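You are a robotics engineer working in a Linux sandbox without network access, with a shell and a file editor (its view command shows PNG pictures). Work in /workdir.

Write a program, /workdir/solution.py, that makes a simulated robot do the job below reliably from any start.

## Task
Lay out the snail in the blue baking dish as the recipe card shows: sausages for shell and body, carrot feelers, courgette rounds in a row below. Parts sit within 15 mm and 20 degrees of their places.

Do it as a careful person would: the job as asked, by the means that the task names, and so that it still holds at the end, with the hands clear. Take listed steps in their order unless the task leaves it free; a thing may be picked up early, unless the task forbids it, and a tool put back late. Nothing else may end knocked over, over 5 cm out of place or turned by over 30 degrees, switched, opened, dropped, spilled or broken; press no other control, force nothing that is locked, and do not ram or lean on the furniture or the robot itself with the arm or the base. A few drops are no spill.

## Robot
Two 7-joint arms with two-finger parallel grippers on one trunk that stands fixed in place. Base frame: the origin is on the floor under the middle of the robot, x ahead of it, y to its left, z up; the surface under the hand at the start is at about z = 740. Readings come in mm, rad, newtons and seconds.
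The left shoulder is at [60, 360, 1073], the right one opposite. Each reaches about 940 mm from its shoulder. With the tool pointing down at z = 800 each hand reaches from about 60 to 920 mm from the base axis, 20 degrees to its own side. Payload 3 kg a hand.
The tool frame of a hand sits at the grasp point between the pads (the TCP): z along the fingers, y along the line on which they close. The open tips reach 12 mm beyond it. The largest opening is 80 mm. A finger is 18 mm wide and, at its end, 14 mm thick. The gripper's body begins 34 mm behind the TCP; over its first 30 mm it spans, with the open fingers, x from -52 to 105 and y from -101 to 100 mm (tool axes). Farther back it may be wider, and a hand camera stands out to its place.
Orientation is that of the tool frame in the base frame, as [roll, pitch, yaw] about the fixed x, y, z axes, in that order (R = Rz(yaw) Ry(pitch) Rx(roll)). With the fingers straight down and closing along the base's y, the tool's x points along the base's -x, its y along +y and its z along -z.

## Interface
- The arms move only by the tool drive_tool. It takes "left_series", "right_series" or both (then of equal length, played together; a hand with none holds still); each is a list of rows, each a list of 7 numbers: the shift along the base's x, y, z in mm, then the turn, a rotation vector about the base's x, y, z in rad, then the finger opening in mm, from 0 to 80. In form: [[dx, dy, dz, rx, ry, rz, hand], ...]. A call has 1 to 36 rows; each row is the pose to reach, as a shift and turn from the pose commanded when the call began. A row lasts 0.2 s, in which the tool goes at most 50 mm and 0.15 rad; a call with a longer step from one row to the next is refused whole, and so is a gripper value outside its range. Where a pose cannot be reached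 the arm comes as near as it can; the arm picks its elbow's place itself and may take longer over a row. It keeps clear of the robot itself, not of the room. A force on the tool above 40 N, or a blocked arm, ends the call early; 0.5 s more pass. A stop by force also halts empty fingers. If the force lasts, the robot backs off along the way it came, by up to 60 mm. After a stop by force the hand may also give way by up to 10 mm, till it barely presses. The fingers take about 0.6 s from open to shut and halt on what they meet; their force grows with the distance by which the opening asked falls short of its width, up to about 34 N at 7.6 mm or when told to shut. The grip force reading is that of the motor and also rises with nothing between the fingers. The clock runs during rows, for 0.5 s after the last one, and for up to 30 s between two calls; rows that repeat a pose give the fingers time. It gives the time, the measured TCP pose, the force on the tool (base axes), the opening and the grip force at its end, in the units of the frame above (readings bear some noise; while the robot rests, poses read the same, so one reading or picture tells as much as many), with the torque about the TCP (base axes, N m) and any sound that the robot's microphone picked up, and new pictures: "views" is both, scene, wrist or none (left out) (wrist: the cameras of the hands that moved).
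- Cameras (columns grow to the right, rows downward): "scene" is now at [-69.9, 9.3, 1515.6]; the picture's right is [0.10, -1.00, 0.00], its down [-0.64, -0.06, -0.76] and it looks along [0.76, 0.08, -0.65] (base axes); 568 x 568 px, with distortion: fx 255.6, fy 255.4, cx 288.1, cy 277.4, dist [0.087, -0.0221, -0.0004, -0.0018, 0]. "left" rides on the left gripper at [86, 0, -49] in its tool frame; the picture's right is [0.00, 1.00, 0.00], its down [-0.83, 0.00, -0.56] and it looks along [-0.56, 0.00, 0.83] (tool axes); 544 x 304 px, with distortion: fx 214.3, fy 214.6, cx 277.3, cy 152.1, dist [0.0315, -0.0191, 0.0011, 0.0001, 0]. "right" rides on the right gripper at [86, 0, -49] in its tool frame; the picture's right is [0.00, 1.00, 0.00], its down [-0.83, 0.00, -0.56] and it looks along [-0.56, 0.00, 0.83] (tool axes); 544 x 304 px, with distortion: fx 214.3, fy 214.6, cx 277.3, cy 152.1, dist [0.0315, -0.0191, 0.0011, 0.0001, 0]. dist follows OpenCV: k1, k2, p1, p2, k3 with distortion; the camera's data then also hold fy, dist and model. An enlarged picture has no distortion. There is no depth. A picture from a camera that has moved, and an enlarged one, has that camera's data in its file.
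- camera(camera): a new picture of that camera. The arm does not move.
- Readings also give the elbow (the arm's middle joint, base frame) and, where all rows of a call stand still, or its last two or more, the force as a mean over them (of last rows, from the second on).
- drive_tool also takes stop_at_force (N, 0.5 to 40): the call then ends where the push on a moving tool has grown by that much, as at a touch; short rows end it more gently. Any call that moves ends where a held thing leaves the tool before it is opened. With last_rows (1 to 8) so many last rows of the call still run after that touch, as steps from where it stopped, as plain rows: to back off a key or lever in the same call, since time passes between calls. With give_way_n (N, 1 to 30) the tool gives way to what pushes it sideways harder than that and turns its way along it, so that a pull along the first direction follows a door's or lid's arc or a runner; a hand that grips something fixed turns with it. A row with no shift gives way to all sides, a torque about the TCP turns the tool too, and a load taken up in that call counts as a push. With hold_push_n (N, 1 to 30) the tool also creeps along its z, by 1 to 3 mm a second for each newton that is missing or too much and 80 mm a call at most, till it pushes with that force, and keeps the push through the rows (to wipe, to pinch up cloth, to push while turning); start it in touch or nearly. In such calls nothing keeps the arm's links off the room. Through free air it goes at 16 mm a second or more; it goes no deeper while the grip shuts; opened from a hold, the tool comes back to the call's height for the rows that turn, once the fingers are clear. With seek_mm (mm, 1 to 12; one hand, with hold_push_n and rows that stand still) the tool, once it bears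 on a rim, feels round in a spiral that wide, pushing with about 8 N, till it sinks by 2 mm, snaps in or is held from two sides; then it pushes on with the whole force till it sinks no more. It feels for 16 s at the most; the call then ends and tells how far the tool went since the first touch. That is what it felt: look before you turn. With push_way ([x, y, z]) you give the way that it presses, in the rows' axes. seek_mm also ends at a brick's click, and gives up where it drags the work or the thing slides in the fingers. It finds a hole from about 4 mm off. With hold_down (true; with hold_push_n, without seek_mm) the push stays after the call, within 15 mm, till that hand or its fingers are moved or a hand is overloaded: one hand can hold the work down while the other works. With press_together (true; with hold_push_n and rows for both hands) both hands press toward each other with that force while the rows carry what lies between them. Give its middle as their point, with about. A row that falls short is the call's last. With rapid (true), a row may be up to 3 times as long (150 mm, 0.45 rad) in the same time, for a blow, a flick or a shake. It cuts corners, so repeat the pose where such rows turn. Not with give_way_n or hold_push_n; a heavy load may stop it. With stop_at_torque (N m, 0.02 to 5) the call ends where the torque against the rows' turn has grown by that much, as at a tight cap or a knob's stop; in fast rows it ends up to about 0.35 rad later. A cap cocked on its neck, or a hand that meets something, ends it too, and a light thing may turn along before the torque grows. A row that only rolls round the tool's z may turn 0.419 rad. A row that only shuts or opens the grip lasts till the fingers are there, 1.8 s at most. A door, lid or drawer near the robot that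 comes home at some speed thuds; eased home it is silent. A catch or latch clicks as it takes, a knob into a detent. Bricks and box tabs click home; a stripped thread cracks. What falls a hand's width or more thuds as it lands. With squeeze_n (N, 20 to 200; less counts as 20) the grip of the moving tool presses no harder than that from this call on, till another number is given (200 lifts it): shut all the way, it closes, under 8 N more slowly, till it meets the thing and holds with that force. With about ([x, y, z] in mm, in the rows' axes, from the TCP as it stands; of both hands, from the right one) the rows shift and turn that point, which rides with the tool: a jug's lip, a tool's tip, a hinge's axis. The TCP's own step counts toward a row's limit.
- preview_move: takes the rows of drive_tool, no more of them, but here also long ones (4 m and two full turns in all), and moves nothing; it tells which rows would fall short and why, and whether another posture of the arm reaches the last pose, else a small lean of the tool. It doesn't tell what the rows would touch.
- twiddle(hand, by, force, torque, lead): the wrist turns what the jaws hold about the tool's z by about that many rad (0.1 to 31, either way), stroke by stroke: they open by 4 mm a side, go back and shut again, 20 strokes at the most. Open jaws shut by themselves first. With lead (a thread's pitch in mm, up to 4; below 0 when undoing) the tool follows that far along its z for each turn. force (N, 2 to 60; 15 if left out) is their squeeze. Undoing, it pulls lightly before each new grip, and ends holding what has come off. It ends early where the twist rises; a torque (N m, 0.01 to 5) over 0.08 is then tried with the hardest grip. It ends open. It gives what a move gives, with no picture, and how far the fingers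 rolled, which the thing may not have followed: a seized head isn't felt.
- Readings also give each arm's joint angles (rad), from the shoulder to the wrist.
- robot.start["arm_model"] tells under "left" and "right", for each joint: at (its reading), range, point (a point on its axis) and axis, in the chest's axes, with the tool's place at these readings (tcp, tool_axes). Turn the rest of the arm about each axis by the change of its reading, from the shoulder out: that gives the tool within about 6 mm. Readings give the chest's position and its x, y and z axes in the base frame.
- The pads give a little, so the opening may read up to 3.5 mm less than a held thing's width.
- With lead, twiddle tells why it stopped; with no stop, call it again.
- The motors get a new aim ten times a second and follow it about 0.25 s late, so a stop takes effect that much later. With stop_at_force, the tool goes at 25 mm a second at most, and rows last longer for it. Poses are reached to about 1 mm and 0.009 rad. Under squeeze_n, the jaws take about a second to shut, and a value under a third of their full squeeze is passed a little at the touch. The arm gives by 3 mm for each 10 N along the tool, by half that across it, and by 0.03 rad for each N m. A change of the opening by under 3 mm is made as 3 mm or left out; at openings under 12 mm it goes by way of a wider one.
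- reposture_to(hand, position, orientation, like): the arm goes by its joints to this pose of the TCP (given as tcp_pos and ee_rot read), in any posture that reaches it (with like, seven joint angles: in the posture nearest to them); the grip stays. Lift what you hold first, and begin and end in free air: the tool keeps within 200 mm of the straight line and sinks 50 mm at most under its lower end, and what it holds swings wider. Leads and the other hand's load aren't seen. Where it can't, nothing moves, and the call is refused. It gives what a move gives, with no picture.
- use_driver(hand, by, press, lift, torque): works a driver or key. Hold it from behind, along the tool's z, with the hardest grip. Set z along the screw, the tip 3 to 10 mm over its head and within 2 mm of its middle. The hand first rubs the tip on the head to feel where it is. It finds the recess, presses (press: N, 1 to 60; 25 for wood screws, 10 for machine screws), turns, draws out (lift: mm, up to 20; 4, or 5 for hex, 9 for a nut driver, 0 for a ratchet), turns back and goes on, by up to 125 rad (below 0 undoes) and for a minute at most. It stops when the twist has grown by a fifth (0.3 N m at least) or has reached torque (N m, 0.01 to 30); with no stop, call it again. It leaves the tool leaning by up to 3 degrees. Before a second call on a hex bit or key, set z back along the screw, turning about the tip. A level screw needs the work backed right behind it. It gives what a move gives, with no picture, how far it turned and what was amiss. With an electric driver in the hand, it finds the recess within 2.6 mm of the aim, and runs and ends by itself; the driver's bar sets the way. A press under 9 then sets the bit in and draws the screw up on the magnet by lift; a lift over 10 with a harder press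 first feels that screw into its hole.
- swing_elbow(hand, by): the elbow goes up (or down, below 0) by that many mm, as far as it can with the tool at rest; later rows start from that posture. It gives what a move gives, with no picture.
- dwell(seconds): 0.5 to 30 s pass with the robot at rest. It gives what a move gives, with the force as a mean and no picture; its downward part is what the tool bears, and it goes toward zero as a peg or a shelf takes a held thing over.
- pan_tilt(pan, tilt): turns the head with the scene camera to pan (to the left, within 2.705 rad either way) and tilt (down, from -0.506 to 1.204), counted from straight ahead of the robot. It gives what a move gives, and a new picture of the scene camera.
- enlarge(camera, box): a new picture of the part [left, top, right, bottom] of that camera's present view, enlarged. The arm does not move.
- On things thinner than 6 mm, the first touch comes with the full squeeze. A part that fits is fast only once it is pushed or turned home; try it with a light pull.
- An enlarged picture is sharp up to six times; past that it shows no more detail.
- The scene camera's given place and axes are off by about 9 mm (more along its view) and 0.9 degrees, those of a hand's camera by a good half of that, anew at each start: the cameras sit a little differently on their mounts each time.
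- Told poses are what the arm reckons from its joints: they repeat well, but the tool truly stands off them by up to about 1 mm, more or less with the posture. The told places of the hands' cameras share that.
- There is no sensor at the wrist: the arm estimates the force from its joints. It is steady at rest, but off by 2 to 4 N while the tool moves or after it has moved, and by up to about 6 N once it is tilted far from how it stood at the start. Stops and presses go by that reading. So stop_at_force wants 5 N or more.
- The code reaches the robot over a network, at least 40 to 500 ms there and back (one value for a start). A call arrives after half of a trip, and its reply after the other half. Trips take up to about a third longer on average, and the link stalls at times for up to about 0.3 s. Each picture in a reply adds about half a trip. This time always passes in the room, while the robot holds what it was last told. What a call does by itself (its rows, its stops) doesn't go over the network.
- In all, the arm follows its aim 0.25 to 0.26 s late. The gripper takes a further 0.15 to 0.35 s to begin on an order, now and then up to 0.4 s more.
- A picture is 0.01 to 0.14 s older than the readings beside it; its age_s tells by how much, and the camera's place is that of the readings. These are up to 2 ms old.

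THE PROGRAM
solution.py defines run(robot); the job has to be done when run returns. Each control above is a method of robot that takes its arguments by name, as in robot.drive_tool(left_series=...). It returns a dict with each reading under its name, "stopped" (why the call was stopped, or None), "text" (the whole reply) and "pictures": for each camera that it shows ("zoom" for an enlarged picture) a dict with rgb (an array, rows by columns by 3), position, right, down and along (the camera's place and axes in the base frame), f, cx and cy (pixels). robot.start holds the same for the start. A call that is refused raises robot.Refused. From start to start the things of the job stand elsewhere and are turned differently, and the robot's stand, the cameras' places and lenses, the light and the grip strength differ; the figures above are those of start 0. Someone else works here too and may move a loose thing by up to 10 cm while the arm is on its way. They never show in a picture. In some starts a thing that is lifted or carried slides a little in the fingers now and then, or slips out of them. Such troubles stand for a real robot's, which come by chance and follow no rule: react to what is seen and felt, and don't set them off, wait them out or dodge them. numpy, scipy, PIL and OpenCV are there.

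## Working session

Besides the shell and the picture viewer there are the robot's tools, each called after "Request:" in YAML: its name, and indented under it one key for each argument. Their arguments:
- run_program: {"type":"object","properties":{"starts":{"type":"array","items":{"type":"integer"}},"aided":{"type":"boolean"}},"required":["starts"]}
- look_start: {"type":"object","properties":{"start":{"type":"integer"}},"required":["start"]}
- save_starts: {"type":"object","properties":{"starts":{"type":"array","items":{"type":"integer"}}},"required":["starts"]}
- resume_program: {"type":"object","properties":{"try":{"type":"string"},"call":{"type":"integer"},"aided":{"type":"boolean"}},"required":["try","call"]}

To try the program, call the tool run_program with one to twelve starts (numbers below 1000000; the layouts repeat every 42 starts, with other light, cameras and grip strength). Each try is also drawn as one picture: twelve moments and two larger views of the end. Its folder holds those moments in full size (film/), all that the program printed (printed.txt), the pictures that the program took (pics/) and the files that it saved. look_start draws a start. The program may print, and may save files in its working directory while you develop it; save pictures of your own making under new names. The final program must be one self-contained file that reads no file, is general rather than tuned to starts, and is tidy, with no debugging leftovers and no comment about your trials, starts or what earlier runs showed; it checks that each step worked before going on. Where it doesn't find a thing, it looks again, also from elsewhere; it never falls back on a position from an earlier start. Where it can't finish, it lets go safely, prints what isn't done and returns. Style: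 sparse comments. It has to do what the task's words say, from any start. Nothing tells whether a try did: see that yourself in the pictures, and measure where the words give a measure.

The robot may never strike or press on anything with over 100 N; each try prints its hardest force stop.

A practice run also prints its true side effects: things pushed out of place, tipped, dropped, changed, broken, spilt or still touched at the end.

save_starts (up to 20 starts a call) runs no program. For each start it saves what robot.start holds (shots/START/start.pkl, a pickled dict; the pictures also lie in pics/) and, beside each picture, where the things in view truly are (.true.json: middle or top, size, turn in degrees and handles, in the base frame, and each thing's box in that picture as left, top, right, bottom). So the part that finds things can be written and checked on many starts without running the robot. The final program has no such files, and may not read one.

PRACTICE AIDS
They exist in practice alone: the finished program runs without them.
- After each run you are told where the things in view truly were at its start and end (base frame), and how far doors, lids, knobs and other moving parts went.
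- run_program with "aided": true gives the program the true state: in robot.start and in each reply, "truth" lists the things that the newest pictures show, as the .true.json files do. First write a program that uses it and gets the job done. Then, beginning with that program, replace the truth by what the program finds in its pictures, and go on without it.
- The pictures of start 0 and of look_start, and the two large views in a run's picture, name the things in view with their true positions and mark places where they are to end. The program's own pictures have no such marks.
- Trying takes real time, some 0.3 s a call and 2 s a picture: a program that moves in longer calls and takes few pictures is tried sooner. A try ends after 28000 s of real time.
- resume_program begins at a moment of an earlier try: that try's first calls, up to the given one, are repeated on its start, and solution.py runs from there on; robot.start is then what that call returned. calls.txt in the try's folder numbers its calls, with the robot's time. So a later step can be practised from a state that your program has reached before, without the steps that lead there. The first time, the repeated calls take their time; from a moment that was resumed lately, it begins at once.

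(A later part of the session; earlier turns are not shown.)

```bash
cd /workdir && sed -n 620,1200p solution.py
```

```text
        distance = shape.distance(patch @ rot_z(yaw))
        inside, ring = distance < 0, (distance > 2) & (distance < 9)
        match = cv2.filter2D(blob, -1, np.float32(inside / inside.sum() - 0.7 * ring / ring.sum()),
                             borderType=cv2.BORDER_CONSTANT)
        at = np.unravel_index(match.argmax(), match.shape)
        found.append((match[at], laid_flat(world, Body(kind, grid[at], rot_z(world.board.yaw + yaw)))))
    found.sort(key=lambda pair: -pair[0])
    guesses = []
    for match, guess in found:
        if match > max(0.3, found[0][0] - 0.25) and all(guess.offset(other)[1] > 1 for other in guesses):
            guesses.append(guess)
    return guesses[:2]


def detect(world, views):
    """Look in the views for the parts whose places aren't known: by their plain colours, then by fainter ones."""
    xs, ys = np.meshgrid(np.arange(-340, 300, 2.0), np.arange(-590, 590, 2.0), indexing="ij")
    grid = world.board.world(np.stack([xs, ys, 0 * xs + 14], -1))
    points = grid.reshape(-1, 3)
    weights = [(view.merit(points) * ~world.hidden(view.p, points)) ** 6 for view in views]
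    for gain, colour in ((gain, colour) for gain in (1, 2.5) for colour in ("green", "orange", "meat")):
        if all(part.known for part in world.parts if part.shape.colour == colour):
            continue
        chart = sum(w * view.score(colour, points) for w, view in zip(weights, views)) / (sum(weights) + 1e-5)
        chart = np.float32(np.minimum(gain * chart, 1).reshape(xs.shape))
        chart = np.maximum(chart, binary_fill_holes(chart > 0.45) * np.float32(0.8 if colour == "green" else 0))
        tried = {}
        while True:
            missing = {part.kind: part for part in world.parts if not part.known and part.shape.colour == colour}
            for part in world.others():
                near = norm(grid - part.p) < 70
                chart[near] *= part.distance(grid[near] * (1, 1, 0) + part.p[2] * UP) > 3
            solid = cv2.morphologyEx(np.uint8(chart > 0.45), cv2.MORPH_OPEN, np.ones((4, 4)))
            count, labels, stats, _ = cv2.connectedComponentsWithStats(solid)
            options = []
            for i in (i for i in range(1, count) if 50 < stats[i, 4] < 3000):
                left, top, width, height, _ = stats[i]
                box = np.s_[max(top - 12, 0):top + height + 12, max(left - 12, 0):left + width + 12]
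                for kind in missing:
                    key = (kind, *stats[i])
                    if key not in tried:
                        tried[key] = fit_blob(world, kind, chart[box] * (labels[box] == i), grid[box], views)
                    found, quality = tried[key]
                    if quality > 0.6:
                        inside = labels[box] == i
                        distance = found.distance(grid[box] * (1, 1, 0) + found.p[2] * UP)
                        if inside[distance < 0].sum() > 0.5 * (distance < 0).sum():
                            options.append((quality + 0.5 * (distance[inside] < 4).mean(), key))
            if not options:
                break
            key = max(options)[1]
            adopt(missing[key[0]], tried[key][0])
            tried[key] = None, 0


def fit_blob(world, kind, blob, grid, views):
    """The pose that explains a blob best, and its agreement: lying flat, else leaning, else standing on end."""
    flat, standing = template_guesses(world, kind, blob, grid), []
    leans = [(0.7, 0), (-0.7, 0)] + [(0, 0.7), (0, -0.7), (1.5, 0), (0, 1.5)] * isinstance(SHAPES[kind], Slab)
    leaning = [guess.moved(guess.p, guess.R @ rot([*lean, 0])) for guess in flat for lean in leans]
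    if kind == "carrot":
        middle = grid[blob > 0.45].mean(0)
        middle[2] = world.level(middle) + SHAPES[kind].size[0]
        standing = [Body(kind, middle, rot_z(yaw) @ rot([0, np.pi / 2, 0])) for yaw in (0, np.pi / 4)]
    best = None, 0.0
    for guesses, least in ((flat, 0), (leaning, 0.4), (standing, 0)):
        for guess in guesses if least <= best[1] < 0.85 else ():
            chosen = best_views(guess, views)
            if chosen:
                best = max(best, fit(world, guess, chosen, (12, 9, 6, 4, 3, 2), guess), key=lambda pair: pair[1])
    return best


def track(world, part, views):
    """Confirm or correct a part's pose by new views; False if they show that it isn't there."""
    views = best_views(part, views, least=0.45)
    if agreement(world, part, views)[1] < 18:
        return True
    trial = part.moved(part.p, part.R)
    adjust(world, [trial], views, (9, 6, 4, 3, 2), sliding, skip=part)
    shift, turn = trial.offset(part)
    quality = agreement(world, trial, views, part)[0]
    if quality > 0.55 and shift < 2.5 and turn < 0.07 and part.views:
        part.views = views + best_views(part, part.views, max(4 - len(views), 0))
        adjust(world, [part], part.views, (3, 2), sliding if part.flat else floating)
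    elif quality > 0.7 and part.flat and world.level(trial.p) == world.level(part.p):
        trial.views = views
        adopt(part, trial)
    else:
        rough = agreement(world, part, views, tolerance=3)[0]
        return shift < 3.5 and turn < 0.15 and rough > (0.55 if part.views else 0.75)
    return True


def review(world, views):
    """Bring the parts up to date with new views."""
    for part in world.others():
        part.known = track(world, part, views)
    for part in world.parts:
        if not part.known and best_views(part, views):
            found, quality = fit(world, part, best_views(part, views), (12, 9, 6, 4, 3, 2), part)
            if quality > 0.75:
                adopt(part, found)
    if len(world.others()) < len(world.parts):
        detect(world, views)


def beyond_noise(values, noise):
    return values ** 5 / (values ** 4 + np.array(noise) ** 4)


def fit_held(world, part, view):
    """Correct the pose of a part between the fingers where the view clearly shows that it has slid."""
    p, R, _ = view.tool
    pivot, to_tool = p + 5 * R[:, 2], np.eye(7)
    to_tool[:3, :3], to_tool[:3, 3:6], to_tool[3:6, 3:6] = R.T, np.cross(pivot - part.p, R.T), R.T
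    stiffness = to_tool.T @ leeway(1.5, 0.6, 1.5, 0.15, 0.1, 0.1, 1.5) @ to_tool
    quality, total = agreement(world, part, [view])
    best, found = max(quality + 0.25, 0.55), None
    for slide, pitch in [(0, 0)] + [(0, 0.35), (0, -0.35), (10, 0), (-10, 0)] * bool(quality < 0.35 and total >= 15):
        turn = rot(pitch * R[:, 1])
        trial = part.moved(pivot + turn @ (part.p - pivot) + slide * R[:, 0], turn @ part.R)
        adjust(world, [trial], [view], (9, 6, 4, 3, 2), lambda body: stiffness, skip=part)
        quality, total = agreement(world, trial, [view], part)
        if total >= 10 and quality > best:
            best, found = quality + 0.15, trial
    if found:
        sight = unit(pivot - view.p)
        axes = np.column_stack([sight, R[:, 1], np.cross(sight, R[:, 1])])
        shift = axes @ beyond_noise((found.world(part.local(pivot)) - pivot) @ axes, (12, 2, 2))
        turn = R @ beyond_noise(rotvec(found.R @ part.R.T) @ R, (0.2, 0.1, 0.14))
        part.p, part.R = pivot + shift + rot(turn) @ (part.p - pivot), rot(turn) @ part.R


def paleness(world, parts, views):
    """How much paler than the others each curved sausage looks; their undersides aren't browned."""
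    found = {}
    for view in views:
        colour, tones = view.log_colour(), {}
        for part in (part for part in parts if part.known and part.kind not in PERIOD):
            beads = part.world(part.shape.beads)
            sight = unit(view.p - beads)
            side = unit(np.cross(part.shape.tangents @ part.R.T, sight))
            points = np.vstack([beads + part.shape.half_height * unit(sight + UP) + d * side for d in (-3, 0, 3)])
            pixels = np.int32(view.project(points[view.shows(points) & ~world.hidden(view.p, points)]) + 0.5)
            if len(pixels) >= 20 and view.merit(beads).mean() > 0.15:
                tones[part] = np.median(colour[pixels[:, 1], pixels[:, 0]], 0) @ (-1, 3, -1)
        for part in tones if len(tones) > 1 else ():
            rest = [tone for other, tone in tones.items() if other is not part]
            found.setdefault(part, []).append(tones[part] - np.median(rest))
    return {part: np.median(values) for part, values in found.items()}


def spot_dish(view):
    """The dish's rough place (x, y, yaw) in a view from the head, or None."""
    xs, ys = np.meshgrid(np.arange(300, 1100, 4.0), np.arange(-600, 600, 4.0), indexing="ij")
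    grid = np.stack([xs, ys, 0 * xs + (FLOOR_Z + RIM_Z) / 2], -1)
    colour = view.log_colour()
    pixels = view.project(grid)
    blue = map_coordinates(colour[..., 2] - colour[..., 0], [pixels[..., 1], pixels[..., 0]], order=1)
    for threshold in (0.26, 0.2, 0.34, 0.14, 0.42, 0.08):
        mask = cv2.morphologyEx(np.uint8(blue > threshold), cv2.MORPH_CLOSE, np.ones((3, 3)))
        mask = cv2.morphologyEx(np.uint8(binary_fill_holes(mask)), cv2.MORPH_OPEN, np.ones((7, 7)))
        for contour in cv2.findContours(mask, cv2.RETR_EXTERNAL, cv2.CHAIN_APPROX_NONE)[0]:
            (x, y), (a, b), angle = cv2.minAreaRect(np.float32(grid[contour[:, 0, 1], contour[:, 0, 0], :2]))
            area = 16 * cv2.contourArea(cv2.convexHull(contour))
            if 245 < min(a, b) < 320 and 360 < max(a, b) < 425 and area > 0.85 * a * b:
                return x, y, wrap(2 * np.radians(angle + (90 if a > b else 0))) / 2
    return None


def fit_dish(world, views):
    """From a rough place, shift the dish to where the views show the most contrast across its rim, and fit it."""
    dish, shifts = world.dish, disc(120, 8)
    inner, outer = (dish.world(dish.shape.loop + way * dish.shape.normals) + shifts[:, None] for way in (-10, 10))
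    contrast = sum((view.score("blue", inner) - view.score("blue", outer)) * view.shows(inner) * view.shows(outer)
                   for view in views)
    dish.p = dish.p + shifts[contrast.sum(1).argmax()]
    adjust(world, [dish], views, (20, 12), sliding)


def dish_stands(world, views):
    quality, total = agreement(world, world.dish, views, tolerance=4.5)
    return total < 15 or quality > 0.45


def contents_stand(world, view):
    """Whether the view shows parts in the dish, and where they were."""
    seen = np.reshape([agreement(world, part, [view], tolerance=3) for part in world.contents()], (-1, 2))
    return seen[:, 0] @ seen[:, 1] > max(0.6 * seen[:, 1].sum(), 30)


def calibrate(world, views):
    """Fit the dish, the board and the cameras' mounts to the views."""
    cameras = list(dict.fromkeys(view.camera for view in views))
    balance_white(world, views)
    fit_dish(world, views)
    adjust(world, [world.dish], views, (20, 12, 8, 5, 3, 2), sliding, cameras)
    world.board = world.board.moved(world.dish.p * (1, 1, 0) + (BOARD_Z - 6) * UP, world.dish.R)
    for view in views:
        view.mask = None
    balance_white(world, views)
    adjust(world, [world.board], views, (20, 10, 5, 3), sliding)


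def refine(world, views):
    """Fit the mounts once more, to the parts that lie flat as well."""
    cameras = list(dict.fromkeys(view.camera for view in views))
    flat = [part for part in world.others() if part.flat]
    adjust(world, [world.dish, world.board] + flat, views, (3, 2, 2), sliding, cameras)
    for part in world.others():
        adopt(part, fit(world, part, part.views, (3, 2), part)[0])


# ---------------------------------------------------------------- arms

class Mishap(Exception):
    """A step went wrong; the job looks again and retries."""


def tool_frame(yaw, lean=(0, 0, 0)):
    return rot(lean) @ rot_z(yaw) @ DOWN


def carried(points, p, R):
    """Points of the tool frame, in the base frame for each of the tool's poses."""
    return points @ inverse(R) + p[..., None, :]


class Arm:
    def __init__(self, robot, name, side):
        self.robot, self.name, self.side, self.camera = robot, name, side, Camera()
        self.shoulder = np.array(robot.start["chest position"]) + (60, 360 * side, 0)
        self.rest = np.array([590.0, 560.0 * side, 1010.0])
        self.load, self.hold, self.view, self.tangled = None, None, None, False
        self.read(robot.start)
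        self.aim_p, self.aim_R, self.grip = self.p, self.R, 80.0

    def read(self, reply):
        self.p = np.array(reply[self.name + "_tcp_pos"], float)
        self.R = Rotation.from_euler("xyz", reply[self.name + "_ee_rot"]).as_matrix()
        self.opening, self.squeeze = float(reply[self.name + "_opening"]), float(reply[self.name + "_gripper_force"])
        self.tangled |= abs(reply[self.name + "_joint angles"][2]) > 1.5

    def angles(self, p, R):
        """The tool's lean, its yaw, and how far that is from the middle of the wrist's range."""
        lean, way = swing(-UP, R[..., 2]), p - self.shoulder
        level = rot(-lean) @ R
        middle = np.arctan2(way[..., 1], way[..., 0]) - 0.98 * self.side
        twist = wrap(np.arctan2(-level[..., 1, 0], -level[..., 0, 0]) - middle)
        return lean, middle + twist, twist

    def slack(self, p, R):
        """How far a pose is inside the limits of the arm's stretch and of the wrist's roll."""
        way = p - 207 * R[..., 2] - self.shoulder
        stretch = np.hypot(dot(way, R[..., 2]), norm(np.cross(way, R[..., 2])) - 88)
        return np.minimum(719.4 - stretch, 150 * (2.58 - abs(self.angles(p, R)[2])))

    def overreach(self, p, R):
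        """How far the tool points outward of the forearm, which makes the wrist flip over."""
        way = (p - 207 * R[..., 2] - self.shoulder) * (1, 1, 0)
        return np.arcsin(dot(R[..., 2], unit(way))) - (norm(way) - 345) / 520

    def path(self, *poses):
        """Rows, as places and orientations, on straight lines from the first pose through the others."""
        keys = [np.r_[p, np.hstack(self.angles(p, R)[:2])] for p, R in poses]
        rows = [keys[0][None]]
        for a, b in zip(keys, keys[1:]):
            count = max(norm(b[:3] - a[:3]) / 34, (norm(b[3:6] - a[3:6]) + abs(b[6] - a[6])) / 0.11)
            rows.append(np.linspace(a, b, int(count + 0.99) + 1)[1:])
        rows = np.vstack(rows)
        return rows[:, :3], tool_frame(rows[:, 6], rows[:, 3:6])

    def follow(self, places, frames, look=False, **options):
        """Drive through the rows; gives the reason of an early stop, or None."""
        rows = list(zip(places, frames))
        gripping = not self.load and abs(self.opening - self.grip) > 3 and len(rows) > 1
        rows = rows[1:] + rows[-1:] * max(1, gripping * (7 - len(rows)))
        while rows:
            base_p = self.aim_p + 0.3 * (self.p - self.aim_p)
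            base_R = rot(0.3 * rotvec(self.R @ self.aim_R.T)) @ self.aim_R
            series = []
            while rows and len(series) < 36 and not (series and norm(np.array(series[-1][3:6])) > 2.3):
                self.aim_p, self.aim_R = rows.pop(0)
                series.append(np.r_[self.aim_p - base_p, rotvec(self.aim_R @ base_R.T), self.grip].tolist())
< truncated lines 286-304 >
...elf.aim_R), *poses), **options)

        self.grip = float(np.clip(opening, 0, 80))
        for _ in range(3):
            before = self.opening
            self.move(squeeze_n=20)
            holding = not self.grip and self.squeeze > 8
            if holding or abs(self.opening - self.grip) < 2 or abs(self.opening - before) < 0.5:
                break

    def pinch(self, width):
        """Grip lightly, by asking for a little less than the thing's width."""
        for short in (5.5, 8.5, 11.5):
            self.set_grip(width - short)
            if self.squeeze > 6:
                break

    @property
    def empty(self):
        return self.opening < max(4, self.grip + 0.7)

    def at(self, p, R):
        return norm(self.p - p) < 7 and norm(rotvec(self.R @ R.T)) < 0.07

    def outline(self):
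        """Points on the hand and on what it holds, in the tool frame."""
        load = [carried(self.load.shape.skin, self.hold.held_p[0], self.hold.held_R[0])] if self.load else []
        return np.vstack([HAND_POINTS, finger_points(max(self.grip, self.opening)), *load])

    def travel(self, world, p, R, look=False):
        """Go to the pose above the dish's rim and clear of the card."""
        outline, routes = self.outline(), []

        def lifted(places, frames):
            lowest = carried(outline, places, frames)[..., 2].min(-1)
            return places + np.multiply.outer(np.maximum(RIM_Z + 12 - lowest, 0), UP), frames

        start, end = lifted(self.aim_p, self.aim_R), lifted(p, R)
        for pull in (0, 40, 90, 150, 220):
            vias = [(q - (pull, 0, 0), frame) for q, frame in (start, end)]
            legs = (self.path((self.aim_p, self.aim_R), start), lifted(*self.path(start, *vias, end)),
                    self.path(end, (p, R)))
            places, frames = (np.concatenate([leg[k][i > 0:] for i, leg in enumerate(legs)]) for k in (0, 1))
            room = world.card_distance(carried(outline, places, frames)).min(-1)
            margin = min(room.min() - min(room[0], room[-1], 20), self.slack(places, frames)[1:].min(initial=0))
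            routes.append((min(margin, -1), places, frames))
            if margin >= -1:
                break
        stop = self.follow(*max(routes, key=lambda route: route[0])[1:], look=look)
        if stop:
            raise Mishap(f"the {self.name} hand didn't get there: {stop}")

    def untangle(self, world):
        """Rise, and take up the first posture again at the place of rest."""
        try:
            self.travel(world, self.rest, DOWN)
        except Mishap:
            self.move((np.array([*self.p[:2], self.rest[2]]), self.R))
        with contextlib.suppress(self.robot.Refused):
            self.read(self.robot.reposture_to(hand=self.name, position=self.rest.tolist(),
                                              orientation=[np.pi, 0, np.pi],
                                              like=list(self.robot.start[self.name + "_joint angles"])))
        self.aim_p, self.aim_R, self.tangled = self.p, self.R, False

    def look(self, world, p, turn=0.0, lean=0.0):
        """A view from that place or a nearer one; turn and outward lean count from the way from the shoulder."""
        way = unit((p - self.shoulder) * (1, 1, 0))
        R = tool_frame(np.arctan2(way[1], way[0]) + self.side * np.clip(turn, -3.2, 1.3), lean * np.cross(way, UP))
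        for p in p - np.arange(0, norm((p - self.shoulder)[:2]) - 340, 10)[:, None] * way:
            if self.slack(p, R) > 15 and world.card_distance(carried(self.outline(), p, R)).min() > 20:
                break
        self.travel(world, p, R, look=True)
        return self.view


# ---------------------------------------------------------------- planning

BARRED = 1e3
RELEASE, WIDE_RELEASE, HOVER = 4.0, 14.0, 50.0
SKEWS = np.radians([-42, -21, 0, 21, 42])
DRAG_LEANS = [0, -0.25, 0.25, -0.35, 0.35, -0.45, 0.45, -0.6, 0.6, -0.72, 0.72]
MEETING = np.array([600.0, 0.0, 925.0])


class Options:
    """Candidates, as named arrays of one length."""

    def __init__(self, **fields):
        vars(self).update(fields)

    def __len__(self):
        return self.cost.size

    def __getitem__(self, index):
        return Options(**{name: value[index] for name, value in vars(self).items()})

    def best(self, count=None):
        order = np.argsort(self.cost, kind="stable")
        return self[order[self.cost[order] < BARRED][:count]]

    def distinct(self, *keys):
        """The first candidate of each group whose keys round to the same numbers."""
        return self[np.sort(np.unique(np.column_stack(keys).round() + 0.0, axis=0, return_index=True)[1])]


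def cramp(room, comfort, least, scale):
    """A cost that grows as the room falls under what is comfortable, and bars less than the least."""
    return (np.maximum(comfort - room, 0) / scale) ** 2 + 3 * BARRED * (room < least)


def headroom(world, points):
    return (points[..., 2] - world.level(points)).min(-1)


def finger_cost(world, p, R, opening, skip, least=1.2):
    points = carried(finger_points(opening), p, R)
    return (cramp(world.distance(points + 3 * UP, skip).min(-1), 5.0, least, 2.0)
            + cramp(headroom(world, points), 1.8, 0.6, 1.5))


def hand_cost(world, p, R, skip=None):
    return cramp(world.distance(carried(HAND_POINTS, p, R), skip).min(-1), 12, 4, 7)


def arm_cost(arm, p, R):
    lean = np.arccos(np.minimum(-R[..., 2, 2], 1))
    return cramp(arm.slack(p, R), 25, 5, 18) + 2.5 * lean ** 2 + np.clip(6 * arm.overreach(p, R), 0, 2.5)


def failure_cost(world, p, R):
    return sum(1.5 * np.exp(-(norm(p - grasp.p) / 14) ** 2) * (R[..., 1] @ grasp.R[:, 1]) ** 4
               for grasp in world.failed_grasps)


def grasps(world, part, skews=(0.0,), quick=False):
    """Tool poses that grip the part, with its pose in the tool frame (held_p, held_R) once the pads have squared it."""
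    centre, along, cost = part.shape.grips()
    i, roll, skew, pitch = product(np.arange(len(cost)), np.radians([0] if quick else [0, -6, 6, -12, 12]), skews,
                                   np.radians(np.arange(-42, 43, 7)))
    centre, along, cost = centre[i], along[i], cost[i] + 8 * roll ** 2 + 3 * abs(skew) + 6 * skew ** 2
    squared, pivot = rot_z(skew) @ part.R, part.world(centre)
    tangent, face = turned(squared, along), turned(squared, np.cross(UP, along))
    y = turned(rot(roll[:, None] * tangent), unit(np.cross(UP, tangent)))
    z = turned(rot(pitch[:, None] * y), unit(y * y[:, 2:] - UP))
    R = np.stack([np.cross(y, z), y, z], -1)
    low, high = part.shape.extent(centre, along, turned(inverse(squared), y))
    first, last = part.shape.extent(centre, np.where(skew[:, None], R[..., 0], tangent) @ part.R, y @ part.R)
    width, spread, middle = high - low, last - first, pivot + (first + last)[:, None] / 2 * y
    place = middle - (low + high)[:, None] / 2 * y - turned(squared, centre)
    tube = isinstance(part.shape, Tube)
    settling = swing(facing(face, y), y) * (not tube)
    jammed = (width > 26) | (world.distance(carried(part.shape.skin[::3], place + 2 * UP, squared), part).min(-1) < -2)
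    cost = cost + 8 * norm(settling) ** 2 + BARRED * (norm(settling) > np.where(width < 25, 0.8, 0.3))
    cost = cost + BARRED * ((spread > 64) | (jammed & (skew != 0)))

    i = np.flatnonzero(cost < BARRED)
    depth, gap = product([4.5, 1.5], [4.5]) if quick else product([6.5, 4.5, 3, 1.5, 0, -1.5], [7, 4.5, 2.5])
    p = middle[i, None] + (depth - TIP)[:, None] * z[i, None]
    opening, slant = spread[i, None] + 2 * gap, abs(dot(z, tangent))[i, None]
    bite = depth * np.sqrt(1 - slant ** 2) + 5 * slant if tube else depth + 2.5 + 0 * slant
    cost = (cost[i, None] + cramp(bite, 6.5, 1, 3.2) + cramp(gap, 7, 0, 4)
            + finger_cost(world, p, R[i, None], opening, part))
    pick = np.arange(len(i)), cost.argmin(1)
    found = Options(p=p[pick], R=R[i], opening=opening[pick], cost=cost[pick], width=width[i], along=along[i],
                    skew=skew[i], held_p=place[i] - p[pick], held_R=(rot(settling) @ squared)[i]).best()
    found = found[np.tile(np.arange(len(found)), 2)]
    found.R[:len(found) // 2] *= (-1, -1, 1)
    found.cost = found.cost + hand_cost(world, found.p, found.R) + failure_cost(world, found.p, found.R)
    found.held_p, found.held_R = turned(inverse(found.R), found.held_p), inverse(found.R) @ found.held_R
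    return found.best()


def resting(world, shape, p, R, held_p, held_R, opening):
    """The tool's places lifted or lowered till the part, or else a fingertip, is down; and the fall that is left."""
    part = headroom(world, carried(shape.skin[::2], p + turned(R, held_p), R @ held_R))
    down = np.minimum(part, headroom(world, carried(finger_points(opening), p, R)) - 1.0)
    return p - down[..., None] * UP, part - down


def layings(world, arm, part, goal, options, shifts, count):
    """The best tool poses (to_p, to_R) that lay the part at the goal, shifted a little where room is short."""
    i, turn = product(np.arange(len(options)), np.arange(0, 6.28, PERIOD.get(part.kind, 7)))
    options = options[i]
    options.to_R = rot_z(turn) @ goal.R @ inverse(options.held_R)
    options.to_p = goal.p - turned(options.to_R, options.held_p)
    options.cost = options.cost + arm_cost(arm, options.to_p, options.to_R)
    options = options.best()
    options = options.distinct(options.to_R.reshape(-1, 9) * 14, (options.to_p - goal.p) / 2)[:count]
    options.to_p, fall = resting(world, part.shape, options.to_p, options.to_R, options.held_p, options.held_R,
                                 options.width + RELEASE)
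    options.cost = options.cost + cramp(-fall, -1, -7, 3) + hand_cost(world, options.to_p, options.to_R, part)
    options = options.best()
    skin = goal.world(part.shape.skin) + shifts[:, None]
    room = world.part_distance(skin, part).min(-1)
    cost = (finger_cost(world, options.to_p[:, None] + shifts, options.to_R[:, None], options.width[:, None] + RELEASE,
                        part, -1.5) + (norm(shifts) / 4.5) ** 2 + cramp(room, 3.5, -0.5, 2))
    options.to_p, options.cost = options.to_p + shifts[cost.argmin(1)], options.cost + cost.min(1)
    return options.best()


def levelled(options, share):
    """Tool orientations at yaw 0 that close level and level the part by that share; and the cost of the rest."""
    tangent = turned(options.held_R, options.along)
    pitch = wrap(2 * np.arctan2(tangent[:, 2], tangent[:, 0])) / 2
    return DOWN @ rot(np.outer(share * pitch, (0, 1, 0))), 3 * (1 - share) * abs(pitch)


def relay_cost(part, options):
    """What it adds to a grasp's cost to set the part down on an open surface."""
    costs = []
    for share in (1.0, 0.5):
        R, cost = levelled(options, share)
        bottom = carried(part.shape.skin[::2], turned(R, options.held_p), R @ options.held_R)[..., 2].min(-1)
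        hand, finger = ((points @ inverse(R))[..., 2].min(-1) - bottom for points in (HAND_POINTS, finger_points(20)))
        costs.append(cost + cramp(hand, 14, 6, 7) + cramp(finger, 0, -6, 3) + 1.5 * np.arccos(-R[:, 2, 2]) ** 2)
    return np.minimum(*costs)


def relays(world, arm, part, grasp, taker, goal):
    """Tool poses that set the held part down in the open, where the taker's arm gets it easily."""
    x, y = product(np.arange(-140, 141, 20), np.arange(-400, 401, 20))
    spots = world.board.world(np.stack([x, y, 0 * x], -1))
    spots[:, 2] = world.level(spots) + part.shape.half_height
    spots = spots[world.distance(spots + 60 * UP) > 25]
    askew = grasp.held_R[0, 1, 2]
    tipping = (0.42 if part.kind == "round" else 0.32) * np.sign(askew) * (abs(askew) > 0.4)  # so that it falls flat
    i, yaw, share, roll = product(np.arange(len(spots)), np.arange(12) * np.pi / 6, [1.0, 0.5, 0.0], list({0, tipping}))
    options, opening = grasp[np.zeros(len(i), int)], grasp.width + WIDE_RELEASE
    R, slanting = levelled(options, share)
    R = options.to_R = rot_z(yaw) @ rot(np.outer(roll, (1, 0, 0))) @ R
    p = options.to_p = spots[i] - turned(R, options.held_p)
    slots = np.array([world.goal(slot).p for step in RECIPE for slot in step])
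    options.cost = (arm_cost(arm, p, R) + cramp(-norm((spots - taker.shoulder)[:, :2]), -740, -np.inf, 35)[i]
                    + cramp(world.part_distance(spots, part), 55, 12, 30)[i] + 0.002 * norm(p - arm.p)
                    + cramp(norm(spots[:, None] - slots).min(1), 50 if goal else 90, 0, 50 if goal else 30)[i]
                    + 0.1 * norm(rotvec(R @ arm.R.T)) + slanting + 25 * (roll != tipping))
    options = options.best(3000)
    options.to_p, fall = resting(world, part.shape, options.to_p, options.to_R, options.held_p, options.held_R, opening)
    p, R = options.to_p, options.to_R
    skin = carried(part.shape.skin[::2], p + turned(R, options.held_p), R @ options.held_R)
    edge = -rect_distance(world.board.local(skin), *world.board.shape.size).max(-1)
    wall = abs(rect_distance(world.dish.local(skin), *Dish.size[:2])).min(-1) - 4
    room = np.minimum.reduce([world.part_distance(skin, part).min(-1), wall - 6, edge + 12])
    options.cost = (options.cost + cramp(room, 28, 4, 12) + BARRED * (edge < 0) + cramp(-fall, -1, -12, 3)
                    + hand_cost(world, p, R, part) + finger_cost(world, p, R, opening, part))
    return options.best()


def meeting_frame(arm):
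    quarter = -arm.side * np.pi / 2
    return tool_frame(quarter, (quarter, 0, 0))


def takeovers(world, taker, part, hold, p, R):
    """Grasps from its other side, of a part that the other hand holds out at that pose."""
    options = grasps(world, part.moved(p, np.eye(3)), quick=True)
    options.opening, options.R = options.width + 11, R @ hold.held_R @ DOWN @ inverse(options.held_R)
    options.p = p + turned(R, hold.held_p) - turned(options.R, options.held_p)
    fingers = carried(finger_points(options.opening), options.p, options.R)
    room = KDTree(carried(finger_points(hold.width[0] + 2 * RELEASE), p, R)).query(fingers)[0].min(-1)
    lowest = carried(HAND_POINTS, options.p - HOVER * options.R[..., 2], options.R)[..., 2].min(-1)
    options.cost = (options.cost + cramp(room, 12, 6, 2.5) + cramp(-options.R[..., 2] @ R[:, 2], 1, 0.85, 0.1)
                    + cramp(lowest - RIM_Z, 20, 8, 12) + 0.5 * taker.angles(options.p, options.R)[2] ** 2
                    + relay_cost(part, options))
    return options.best()


def dragged(part, options, share):
    """The tool's poses once that share of the drags is done."""
    turn = rot_z(share * options.turn)
    return part.p + np.multiply.outer(share, options.shift) + turned(turn, options.p - part.p), turn @ options.R


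def drags(world, arm, part):
    """Ways to slide a flat part by a shift and a turn under the fingertips; the tool starts at p, R."""
    shifts, shares = disc(70, 10), np.linspace(0, 1, 7)
    i, turn = product(np.arange(len(shifts)), [0] if part.kind == "round" else np.radians(np.arange(-48, 49, 8)))
```

```bash
cd /workdir && sed -n 1200,1750p solution.py
```

```text
    i, turn = product(np.arange(len(shifts)), [0] if part.kind == "round" else np.radians(np.arange(-48, 49, 8)))
    skin = carried(part.shape.skin[::2] @ part.R.T, part.p + shares[:, None, None] * shifts[i],
                   rot_z(np.outer(shares, turn)))
    room = world.distance(skin + 3 * UP, part).min(-1)
    outside = rect_distance(world.board.local(skin), *world.board.shape.size).min(-1)
    free = (room.min(0) > np.minimum(room[0], 2) - 1) & (outside[-1] < np.maximum(outside[0], 50))
    free &= (world.level(skin[-1]) == world.level(part.p)).all(-1) & (norm(shifts[i]) + abs(turn) > 0)

    pairs = part.world(part.shape.drag_points())
    rolls = DRAG_LEANS[:1 if isinstance(part.shape, Tube) else 5]
    k, pitch, roll, flip = product(np.arange(len(pairs)), DRAG_LEANS, rolls, [1, -1])
    span, middle = flip[:, None] * (pairs[k, 1] - pairs[k, 0]), pairs[k].mean(1)
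    lean = pitch[:, None] * unit(span) + roll[:, None] * np.cross(UP, unit(span))
    R = tool_frame(np.arctan2(-span[:, 0], span[:, 1]), lean)
    low_x, low_y = -np.sign(R[:, 2, :2].round(1)).T
    touch = np.c_[9 * low_x, (norm(span) / 2 + 7) * low_y, np.full(len(k), TIP)]
    options = Options(p=middle - turned(R, touch), R=R, opening=norm(span) - 14)
    options.unsure = norm(middle - part.p) / 50 + np.where(roll, 2.2, 25 / norm(span))

    def tip_cost(p, R):
        return cramp(world.distance(carried(finger_points(options.opening), p, R), part).min(-1), 3, 0.5, 2)

    costs = (lambda p, R: arm_cost(arm, p, R), lambda p, R: hand_cost(world, p, R, part), tip_cost)
    options.cost = options.unsure + 0.5 * sum(cost(options.p, options.R) for cost in costs)
    options = options.best(24)
    move, k = product(np.flatnonzero(free), np.arange(len(options)))
    options = options[k]
    options.move, options.shift, options.turn = move, shifts[i[move]], turn[move]
    options.cost = 0.3 + norm(options.shift) / 80 + options.unsure * (1 + abs(options.turn))
    for cost in costs:
        if options:
            options.cost = options.cost + 0.5 * np.max([cost(*dragged(part, options, s)) for s in shares[::2]], 0)
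            options = options.best()
    return options.distinct(options.move) if options else options


def freeing_cost(world, arm, part, quick=False):
    """The cost of taking the part up and setting it down in the open."""
    options = grasps(world, part, SKEWS, quick)
    options.cost = options.cost + arm_cost(arm, options.p, options.R)
    options = options.best()
    return (options.cost + relay_cost(part, options)).min() if options else BARRED


def best_drag(world, arm, part, limit):
    """The drag after which the part is easiest to take, if that costs less than the limit in all."""
    best, pose = None, (part.p, part.R)
    for drag in drags(world, arm, part):
        if drag.cost < limit - 1:
            part.p, part.R = pose[0] + drag.shift, rot_z(drag.turn) @ pose[1]
            cost = drag.cost + freeing_cost(world, arm, part, quick=True)
            if cost < limit:
                best, limit = drag, cost
    part.p, part.R = pose
    return best


# ---------------------------------------------------------------- the job

# Where a hand looks from: ahead of, outward of and above the board's middle; the tool's turn and lean.
SURVEY = [(-60, 20, 184, 1.2, 0), (-70, 60, 254, 0.3, 0), (-30, 130, 254, -1.3, 0), (-200, 290, 214, 0, -0.2),
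          (-10, 330, 184, 0, 0), (-50, 420, 184, -1.3, 0), (80, 370, 184, -2.8, 0.25)]
SLOTS = [slot for step in RECIPE for slot in step]
ASIDE = (105.0, 25.0)  # right of the shell: where a pale sausage is compared with the laid ones, in the same light
SETTLE = 1.2  # a part is let go this far above the floor, so as not to press it
HARD_GRIP = 19.5  # N; jaws that shut harder than this could crush a sausage


class Job:
    def __init__(self, robot):
        self.robot, self.world, self.dish_moved, self.doubted = robot, None, False, set()
        self.arms = [Arm(robot, "left", 1), Arm(robot, "right", -1)]
        self.laid, self.tries, self.last, self.troubles = {}, dict.fromkeys(SLOTS, 0), None, 0
        self.squeezes = []

    def attempt(self, step, *arguments):
        """Do a step; if it goes wrong, say so and give False."""
        try:
            step(*arguments)
            return True
        except (Mishap, self.robot.Refused, ValueError, IndexError) as trouble:
            print(f"Trouble: {trouble}.")
            self.troubles += 1
            return False

    def park(self, arm):
        if arm.at(arm.rest, DOWN):
            return
        if self.world:
            arm.travel(self.world, arm.rest, DOWN)
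        elif arm.move((arm.rest, DOWN)):
            raise Mishap(f"the {arm.name} hand can't move aside")

    def use(self, arm):
        self.park(self.arms[arm is self.arms[0]])
        if arm.tangled and not arm.load:
            arm.untangle(self.world)

    def nearest_arm(self, p):
        return min(self.arms, key=lambda arm: norm(arm.shoulder - p))

    # ------------------------------------------------------------ looking

    def find_dish(self):
        for arm in self.arms:
            self.park(arm)
        for pan, tilt in ((None, None), (0.0, 0.8), (0.3, 0.65), (-0.3, 0.65), (0.0, 0.5)):
            reply = self.robot.camera(camera="scene") if pan is None else self.robot.pan_tilt(pan=pan, tilt=tilt)
            place = spot_dish(View(reply["pictures"]["scene"], Camera()))
            if place:
                return place
        raise Mishap("the blue dish isn't in sight")

    def look_over(self, arm, stations, twist=0.0):
        self.use(arm)
        board = self.world.board
        return [arm.look(self.world, board.world(np.array([ahead, arm.side * outward, above])), turn + twist, lean)
                for ahead, outward, above, turn, lean in stations]

    def survey(self, stations=SURVEY, twist=0.0):
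        first, second = sorted(self.arms, key=lambda arm: arm.at(arm.rest, DOWN))
        return self.look_over(first, stations, twist) + self.look_over(second, stations, twist)

    def begin(self):
        self.world = world = World(*self.find_dish())
        views = self.survey()
        calibrate(world, views)
        if agreement(world, world.dish, views)[0] < 0.6:
            raise Mishap("the dish isn't where it seemed to be")
        detect(world, views)
        refine(world, views)
        for part, pale in paleness(world, world.parts, views).items():
            part.suspect = part.shape.rocks and pale > 0.16

    def follow_dish(self):
        """Find the dish anew; what lies in it has gone with it."""
        world, old = self.world, self.world.dish
        x, y, yaw = self.find_dish()
        world.dish = old.moved((x, y, old.p[2]), rot_z(yaw))
        views = self.survey(SURVEY[:3])
        fit_dish(world, views)
        adjust(world, [world.dish], views, (8, 5, 3, 2), sliding)
        for part in world.others():
            if rect_distance(old.local(part.p), *Dish.size) < 0:
                part.p, part.R = world.dish.world(old.local(part.p)), world.dish.R @ old.R.T @ part.R
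                part.views = []
        review(world, views)
        self.dish_moved = False

    def look_round(self, p, twist):
        arm = self.nearest_arm(p)
        self.use(arm)
        return [arm.look(self.world, np.array([p[0], p[1], z]), turn - twist)
                for z, turn in ((880, 0.9), (930, -0.3), (880, -1.5))]

    def locate(self):
        """Find what is missing: first round the place where it was, then everywhere."""
        if self.dish_moved:
            self.follow_dish()
        for part in self.world.parts:
            if not part.known and part.searches < 3:
                if part.p.any():
                    review(self.world, self.look_round(part.p, 0.3 * part.searches))
                if not part.known:
                    twist = (-0.4, 0.4, -0.8)[part.searches]
                    for other in self.world.parts:
                        other.searches += 1
                    review(self.world, self.survey(twist=twist))
        for part in self.world.others():
            part.searches = 0

    def check_dish(self, arm):
        """Where the hand's view casts doubt on the dish's place, look from higher up."""
        if not dish_stands(self.world, [arm.view]) and not contents_stand(self.world, arm.view):
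            pose = arm.aim_p, arm.aim_R
            self.confirm_dish(self.look_over(arm, SURVEY[:2]))
            arm.travel(self.world, *pose, look=True)

    def confirm_dish(self, views):
        self.dish_moved = not dish_stands(self.world, views)
        if self.dish_moved:
            raise Mishap("the dish has moved")

    def check_parts(self, view):
        """Track the parts in a new view; gives those that don't lie as they were thought to."""
        changed = set()
        for part in self.world.others():
            before = part.moved(part.p, part.R)
            part.known = track(self.world, part, [view])
            shift, turn = part.offset(before)
            if not part.known or shift > 4 or turn > 0.12:
                changed.add(part)
        return changed

    # ------------------------------------------------------------ handling

    def approach(self, arm, part, p, R, opening):
        """Hover, look once more, and go down to the pose by feel; gives the shift that the look called for."""
        self.use(arm)
        arm.grip, before = float(np.clip(opening, 0, 80)), part.moved(part.p, part.R)
        arm.travel(self.world, p - HOVER * R[:, 2], R, look=True)
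        self.check_dish(arm)
        rechecked, self.doubted = self.doubted, self.check_parts(arm.view)
        if self.doubted - rechecked:
            raise Mishap("something seems to have moved")
        for other in self.doubted:
            other.known = True
        shift = part.world(before.local(p)) - p
        if abs(arm.opening - arm.grip) > 2:
            arm.set_grip(arm.grip)
        hover = p + shift - HOVER * R[:, 2], R
        if arm.move(hover, (p + shift, R), stop_at_force=8) and norm(arm.p - p - shift) > 3:
            arm.move(hover)
            part.known = False
            raise Mishap(f"the fingers met something above the {part.kind}")
        return shift

    def withdraw(self, arm):
        back = arm.aim_p - 32 * arm.aim_R[:, 2]
        if arm.move((back, arm.aim_R), (back + 40 * UP, arm.aim_R), look=True):
            arm.see()

    def pick(self, arm, part, grasp, lightly=False):
        self.world.failed_grasps.append(grasp)  # till it has worked
        self.approach(arm, part, grasp.p, grasp.R, grasp.opening)
        self.shut_on(arm, part, grasp, lightly)
        self.world.failed_grasps.pop()

    def shut_on(self, arm, part, grasp, lightly):
        if lightly or (isinstance(part.shape, Tube) and np.median(self.squeezes or np.inf) > HARD_GRIP):
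            arm.pinch(grasp.width)
        else:
            arm.set_grip(0)
        if arm.empty or not 0.6 * grasp.width - 1 < arm.opening < grasp.width + 4 + 20 * abs(grasp.skew):
            arm.set_grip(min(grasp.opening, arm.opening + WIDE_RELEASE))
            self.withdraw(arm)
            part.known = False
            raise Mishap(f"the fingers didn't shut on the {part.kind}")
        arm.load, arm.hold, part.views = part, grasp[None], []
        arm.hold.cost = np.zeros(1)
        if part.kind == "round":
            self.squeezes.append(arm.squeeze)

    def reach(self, arm, options):
        """The grasps that this arm can get to."""
        options = options[:]
        hover = carried(HAND_POINTS, options.p - HOVER * options.R[..., 2], options.R)
        options.cost = (options.cost + arm_cost(arm, options.p, options.R) + 0.3 * arm.at(arm.rest, DOWN)
                        + cramp(self.world.card_distance(hover).min(-1), 12, 4, 7)
                        + 0.04 * abs(arm.angles(options.p, options.R)[1] - arm.angles(arm.p, arm.R)[1]))
        return options.best()

    def plan(self, part, goal, skews=(0.0,)):
        """Ways to move the part, cheapest first: cost, arm, grasp, and whether it goes straight to the goal."""
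        plans, every = [], grasps(self.world, part, skews)
        for arm in self.arms:
            options = self.reach(arm, every)
            if not options:
                continue
            direct = goal and layings(self.world, arm, part, goal, options[options.skew == 0], disc(6, 3), 300)
            if direct:
                plans.append((direct.cost[0], arm, direct[0], True))
            options.cost = options.cost + relay_cost(part, options) + 2.5 + 3 * part.relays
            options = options.best()
            if options:
                plans.append((options.cost[0], arm, options[0], False))
        return sorted(plans, key=lambda plan: plan[0])

    def relay(self, arm, goal):
        """Where to set the held part down in the open, best placed for going on to the goal."""
        world, part = self.world, arm.load
        options = relays(world, arm, part, arm.hold, self.nearest_arm(goal.p) if goal else arm, goal)
        if not options:
            raise Mishap(f"there is no room for the {part.kind}")
        if goal:
            options = options.distinct(options.to_R[:, :2, 0] * 1.5, options.to_p[:, :2] / 90)[:6]
            pose = part.p, part.R
            for k in range(len(options)):
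                self.release_at(part, options.to_p[k], options.to_R[k], arm.hold)
                options.cost[k] += min([plan[0] for plan in self.plan(part, goal) if plan[3]] + [30])
            part.p, part.R = pose
        return options.best()[0]

    def release_at(self, part, p, R, hold):
        part.p, part.R = p + R @ hold.held_p[0], R @ hold.held_R[0]
        part.face_up()
        adopt(part, laid_flat(self.world, part))

    def check_hold(self, arm):
        """See in the hand's last view how the part lies between the fingers."""
        world, part, hold = self.world, arm.load, arm.hold
        part.p, part.R = arm.p + arm.R @ hold.held_p[0], arm.R @ hold.held_R[0]
        if part.relays < 3:
            fit_held(world, part, arm.view)
        if arm.empty:
            raise Mishap(f"the {part.kind} has slipped out")
        hold.held_p, hold.held_R = ((part.p - arm.p) @ arm.R)[None], (arm.R.T @ part.R)[None]

    def carry(self, arm, goal, direct):
        """Lay the held part at the goal, or else in the open."""
        world, part, hold = self.world, arm.load, arm.hold
        aims = direct and layings(world, arm, part, goal, hold, disc(8, 2), 50)
        aim = aims[0] if aims else self.relay(arm, goal)
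        arm.travel(world, aim.to_p + HOVER * UP, aim.to_R, look=True)
        if not self.dish_moved:
            self.check_dish(arm)
        self.check_hold(arm)
        gap = RELEASE if aims else WIDE_RELEASE
        if aims:
            aims = layings(world, arm, part, goal, hold, disc(8, 2), 50)
            if aims:
                aim = aims[0]
            elif norm(rotvec(hold.held_R[0] @ aim.held_R.T)) > 0.26 or norm(hold.held_p[0] - aim.held_p) > 5:
                part.relays += 1
                return self.carry(arm, goal, False)
        R = aim.to_R
        p = resting(world, part.shape, aim.to_p, R, hold.held_p[0], hold.held_R[0], aim.width + gap)[0]
        if norm(p + HOVER * UP - arm.p) > 15 or norm(rotvec(R @ arm.R.T)) > 0.15:
            arm.travel(world, p + HOVER * UP, R)
        stop = arm.move((p + HOVER * UP, R), (p + SETTLE * UP, R), stop_at_force=6)
        if stop and (arm.p[2] > p[2] + 9 or arm.empty):
            raise Mishap(f"the {part.kind} didn't come down")
        self.let_go(arm, gap)
        self.check_parts(arm.view)

    def let_go(self, arm, gap):
        self.release_at(arm.load, arm.p, arm.R, arm.hold)
        arm.load, width = None, min(arm.hold.width[0], arm.opening + 3.5)
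        arm.set_grip(max(width, arm.opening + 1) + gap)
        self.withdraw(arm)

    def drag(self, arm, part, drag):
        shift = self.approach(arm, part, drag.p + 6 * UP, drag.R, drag.opening)
        arm.move((drag.p + shift - 3 * UP, drag.R), stop_at_force=5)
        places, frames = dragged(part, drag, np.r_[np.zeros(4), np.linspace(0, 1, 24)])
        arm.follow(places + arm.aim_p - places[0], frames, hold_push_n=7, push_way=[0, 0, -1])
        arm.move((arm.p + 15 * UP, arm.R))
        self.withdraw(arm)
        part.p, part.R, part.known = part.p + drag.shift, rot_z(drag.turn) @ part.R, False

    def shift(self, parts, goal):
        """Bring one of the parts to the goal or nearer to that end; with no goal, out of the way."""
        best = None
        for part in parts:
            plans = self.plan(part, goal)
            if plans and (not best or plans[0][0] < best[0] - 1):
                best = *plans[0], part
            if best and best[0] < 2:
                break
        part = self.last = best[4] if best else parts[0]
        if not best or best[0] > 9 or part.misses > 1:
            arm = self.nearest_arm(part.p)
            now = freeing_cost(self.world, arm, part)
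            drag = part.flat and now > 7 - 3 * part.misses and best_drag(self.world, arm, part, now + 2 * part.misses)
            if drag:
                part.misses = 0
                return self.drag(arm, part, drag)
            plans = self.plan(part, goal, SKEWS)
            if not plans:
                return self.make_room(part, goal)
            best = *plans[0], part
        _, arm, grasp, direct, part = best
        doubtful = part.tilt > 0.3 and (part.shape.rocks or part.tilt > 1.1)
        part.misses += 1
        self.pick(arm, part, grasp)
        part.misses, part.relays = 0, part.relays + (not direct)
        self.carry(arm, goal, direct)
        part.known &= not doubtful

    def hand_over(self, giver, taker):
        """The hands face each other, and the taker grips the part from its other side."""
        world, part = self.world, giver.load
        giver.travel(world, giver.aim_p + HOVER * UP, giver.aim_R, look=True)
        self.check_hold(giver)
        giver.travel(world, MEETING, meeting_frame(giver))
        options = takeovers(world, taker, part, giver.hold, giver.p, giver.R)
        if not options:
            raise Mishap(f"the {taker.name} hand has no room on the {part.kind}")
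        grasp = options[0]
        taker.grip = grasp.opening
        try:
            taker.travel(world, grasp.p - 1.4 * HOVER * grasp.R[:, 2], grasp.R)
            if taker.move((grasp.p, grasp.R), stop_at_force=8) and norm(taker.p - grasp.p) > 3:
                self.withdraw(taker)
                raise Mishap(f"the {taker.name} hand didn't get to the {part.kind}")
            self.shut_on(taker, part, grasp, lightly=True)
            giver.load = None
            giver.set_grip(giver.hold.width[0] + 2 * RELEASE)
            self.withdraw(giver)
        finally:
            self.park(taker if giver.load else giver)
            giver.tangled = taker.tangled = True

    def turn_over(self, part, goal):
        """Bring a sausage's browned side up, and set it down at the goal or in the open."""
        part.flips, self.last = part.flips + 1, part
        part.upside_down = part.flips < 4
        plans, every = [], grasps(self.world, part)
        for giver, taker in (self.arms, self.arms[::-1]):
            options = self.reach(giver, every)
            options = options.distinct(options.along * 20, options.held_R[:, 2] * 3)
            for k in range(min(len(options), 30)):
                taken = takeovers(self.world, taker, part, options[k:k + 1], MEETING, meeting_frame(giver))
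                if taken:
                    plans.append((options.cost[k] + taken.cost[0], giver, taker, options[k]))
        cost, giver, taker, grasp = min(plans, key=lambda plan: plan[0], default=(BARRED, None, None, None))
        if not part.flat or cost > 10:
            return self.shift([part], goal)
        if taker.tangled:
            self.use(taker)
        self.pick(giver, part, grasp, lightly=True)
        self.hand_over(giver, taker)
        part.upside_down, part.other_tone = False, part.tone
        self.carry(taker, goal, True)

    def make_room(self, part, goal):
        """Take a neighbour away from a part that can't be gripped."""
        skin = part.world(part.shape.skin)
        crowd = [other for other in self.world.others(part)
                 if other not in self.laid.values() and other.distance(skin).min() < 30]
        if not goal or not crowd:
            part.known = False
            raise Mishap(f"the {part.kind} can't be gripped")
        self.shift(crowd, None)

    def recover(self):
        """Get the hands empty and off the work."""
        for arm in self.arms:
            for _ in range(3):
                if not arm.load:
                    break
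                arm.set_grip(arm.grip)
                if arm.empty:
                    self.release_at(arm.load, arm.p, arm.R, arm.hold)
                    arm.load.known, arm.load = False, None
                    break
                if arm.tangled:
                    self.attempt(arm.untangle, self.world)
                if self.dish_moved:
                    self.attempt(self.follow_dish)
                self.attempt(self.carry, arm, None, False)
            if arm.load:
                arm.move((np.array([*arm.p[:2], TABLE_Z]), arm.R), stop_at_force=6)
                part = arm.load
                self.let_go(arm, WIDE_RELEASE)
                part.known = False
            if arm.tangled and self.world:
                self.attempt(arm.untangle, self.world)

    # ------------------------------------------------------------ the recipe

    def in_place(self, part, slot, strict=False):
        shift, turn = part.offset(self.world.goal(slot))
        far, askew = (10.5, 11) if strict else (12.5, 16)
        return part.known and part.tilt < 0.2 and shift < far and np.degrees(turn) < askew

    def advance(self, slot):
        """Take one step toward filling the slot, unless it is filled or no part is left for it."""
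        self.locate()
        world, goal = self.world, self.world.goal(slot)
        strict = not self.laid.pop(slot, None) and self.tries[slot] < 4
        free = [part for part in world.others() if part not in self.laid.values()]
        parts = sorted((part for part in free if part.kind == goal.kind), key=lambda part: norm(part.p - goal.p))
        begun = [part for part in parts if norm(part.p - goal.p) < 30] or [part for part in parts if part is self.last]
        parts = begun[:1] or [part for part in parts if not part.suspect][:3] or parts[:1]
        aside = world.goal((goal.kind, *ASIDE, slot[3]))
        if parts and parts[0].upside_down:
            self.tries[slot] = 0
            self.turn_over(parts[0], aside)
        elif parts and parts[0].suspect:
            if world.level(parts[0].p) != FLOOR_Z and self.tries[slot] < 5:
                return self.shift(parts, aside)
            self.tries[slot], parts[0].relays, parts[0].suspect = 0, 0, False
            self.inspect()
        elif parts and self.in_place(parts[0], slot, strict):
            self.laid[slot] = parts[0]
        elif parts:
            skin = goal.world(goal.shape.skin)
            blockers = [part for part in free if part is not parts[0] and part.distance(skin).min() < 14]
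            self.shift(blockers or parts, None if blockers else goal)

    def fill(self, slot):
        while self.tries[slot] < 14 and self.troubles < 40:
            if not self.attempt(self.advance, slot):
                self.recover()
            if slot in self.laid or all(part.kind != slot[0] or part.searches >= 3 or part in self.laid.values()
                                        for part in self.world.parts):
                return
            self.tries[slot] += 1

    def missing(self, slots=SLOTS):
        return [slot for slot in slots if slot not in self.laid or not self.in_place(self.laid[slot], slot)]

    def inspect(self):
        views = self.survey(SURVEY[:3])
        self.confirm_dish(views)
        adjust(self.world, [self.world.dish], views, (8, 5, 3, 2), sliding)
        for part in self.world.contents():
            chosen = best_views(part, views, least=0.4)
            if len(chosen) > 1:
                found, quality = fit(self.world, part, chosen, (6, 4, 3, 2), part)
                adopt(part, found)
                part.known = quality > 0.55
        for part, tone in paleness(self.world, self.world.contents(), views).items():
            part.tone, part.pale = tone, tone > max(0.3, part.other_tone - 0.15)
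            part.suspect = part.upside_down = part.pale and part.shape.rocks and part.flips < 4
        self.laid = {slot: part for slot, part in self.laid.items() if not part.upside_down}
        self.locate()

    def work(self):
        for _ in range(3):
            if self.attempt(self.begin):
                break
            self.recover()
        else:
            return
        slots = []
        for step in RECIPE:
            slots += step
            for _ in range(3):
                for slot in slots + step:
                    self.fill(slot)
                if self.attempt(self.inspect) and not self.missing(slots):
                    break
                self.recover()
                for part in self.world.parts:
                    part.searches = min(part.searches, 2)

    def report(self):
        names = {kind: f"{kind} sausage" for kind in SHAPES} | {"round": "courgette round", "carrot": "carrot stick"}
        missing = Counter(names[slot[0]] for slot in self.missing())
        for name, count in missing.items():
            print(f"Not done: {count} x {name} not in place.")
        if not missing:
            print("Every part of the snail is in its place.")
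        for part in self.laid.values():
            if part.pale:
                print(f"A {names[part.kind]} still lies with its pale side up.")


def run(robot):
    job = Job(robot)
    try:
        job.work()
    finally:
        job.recover()
        for arm in job.arms:
            job.attempt(job.park, arm)
    job.report()
```

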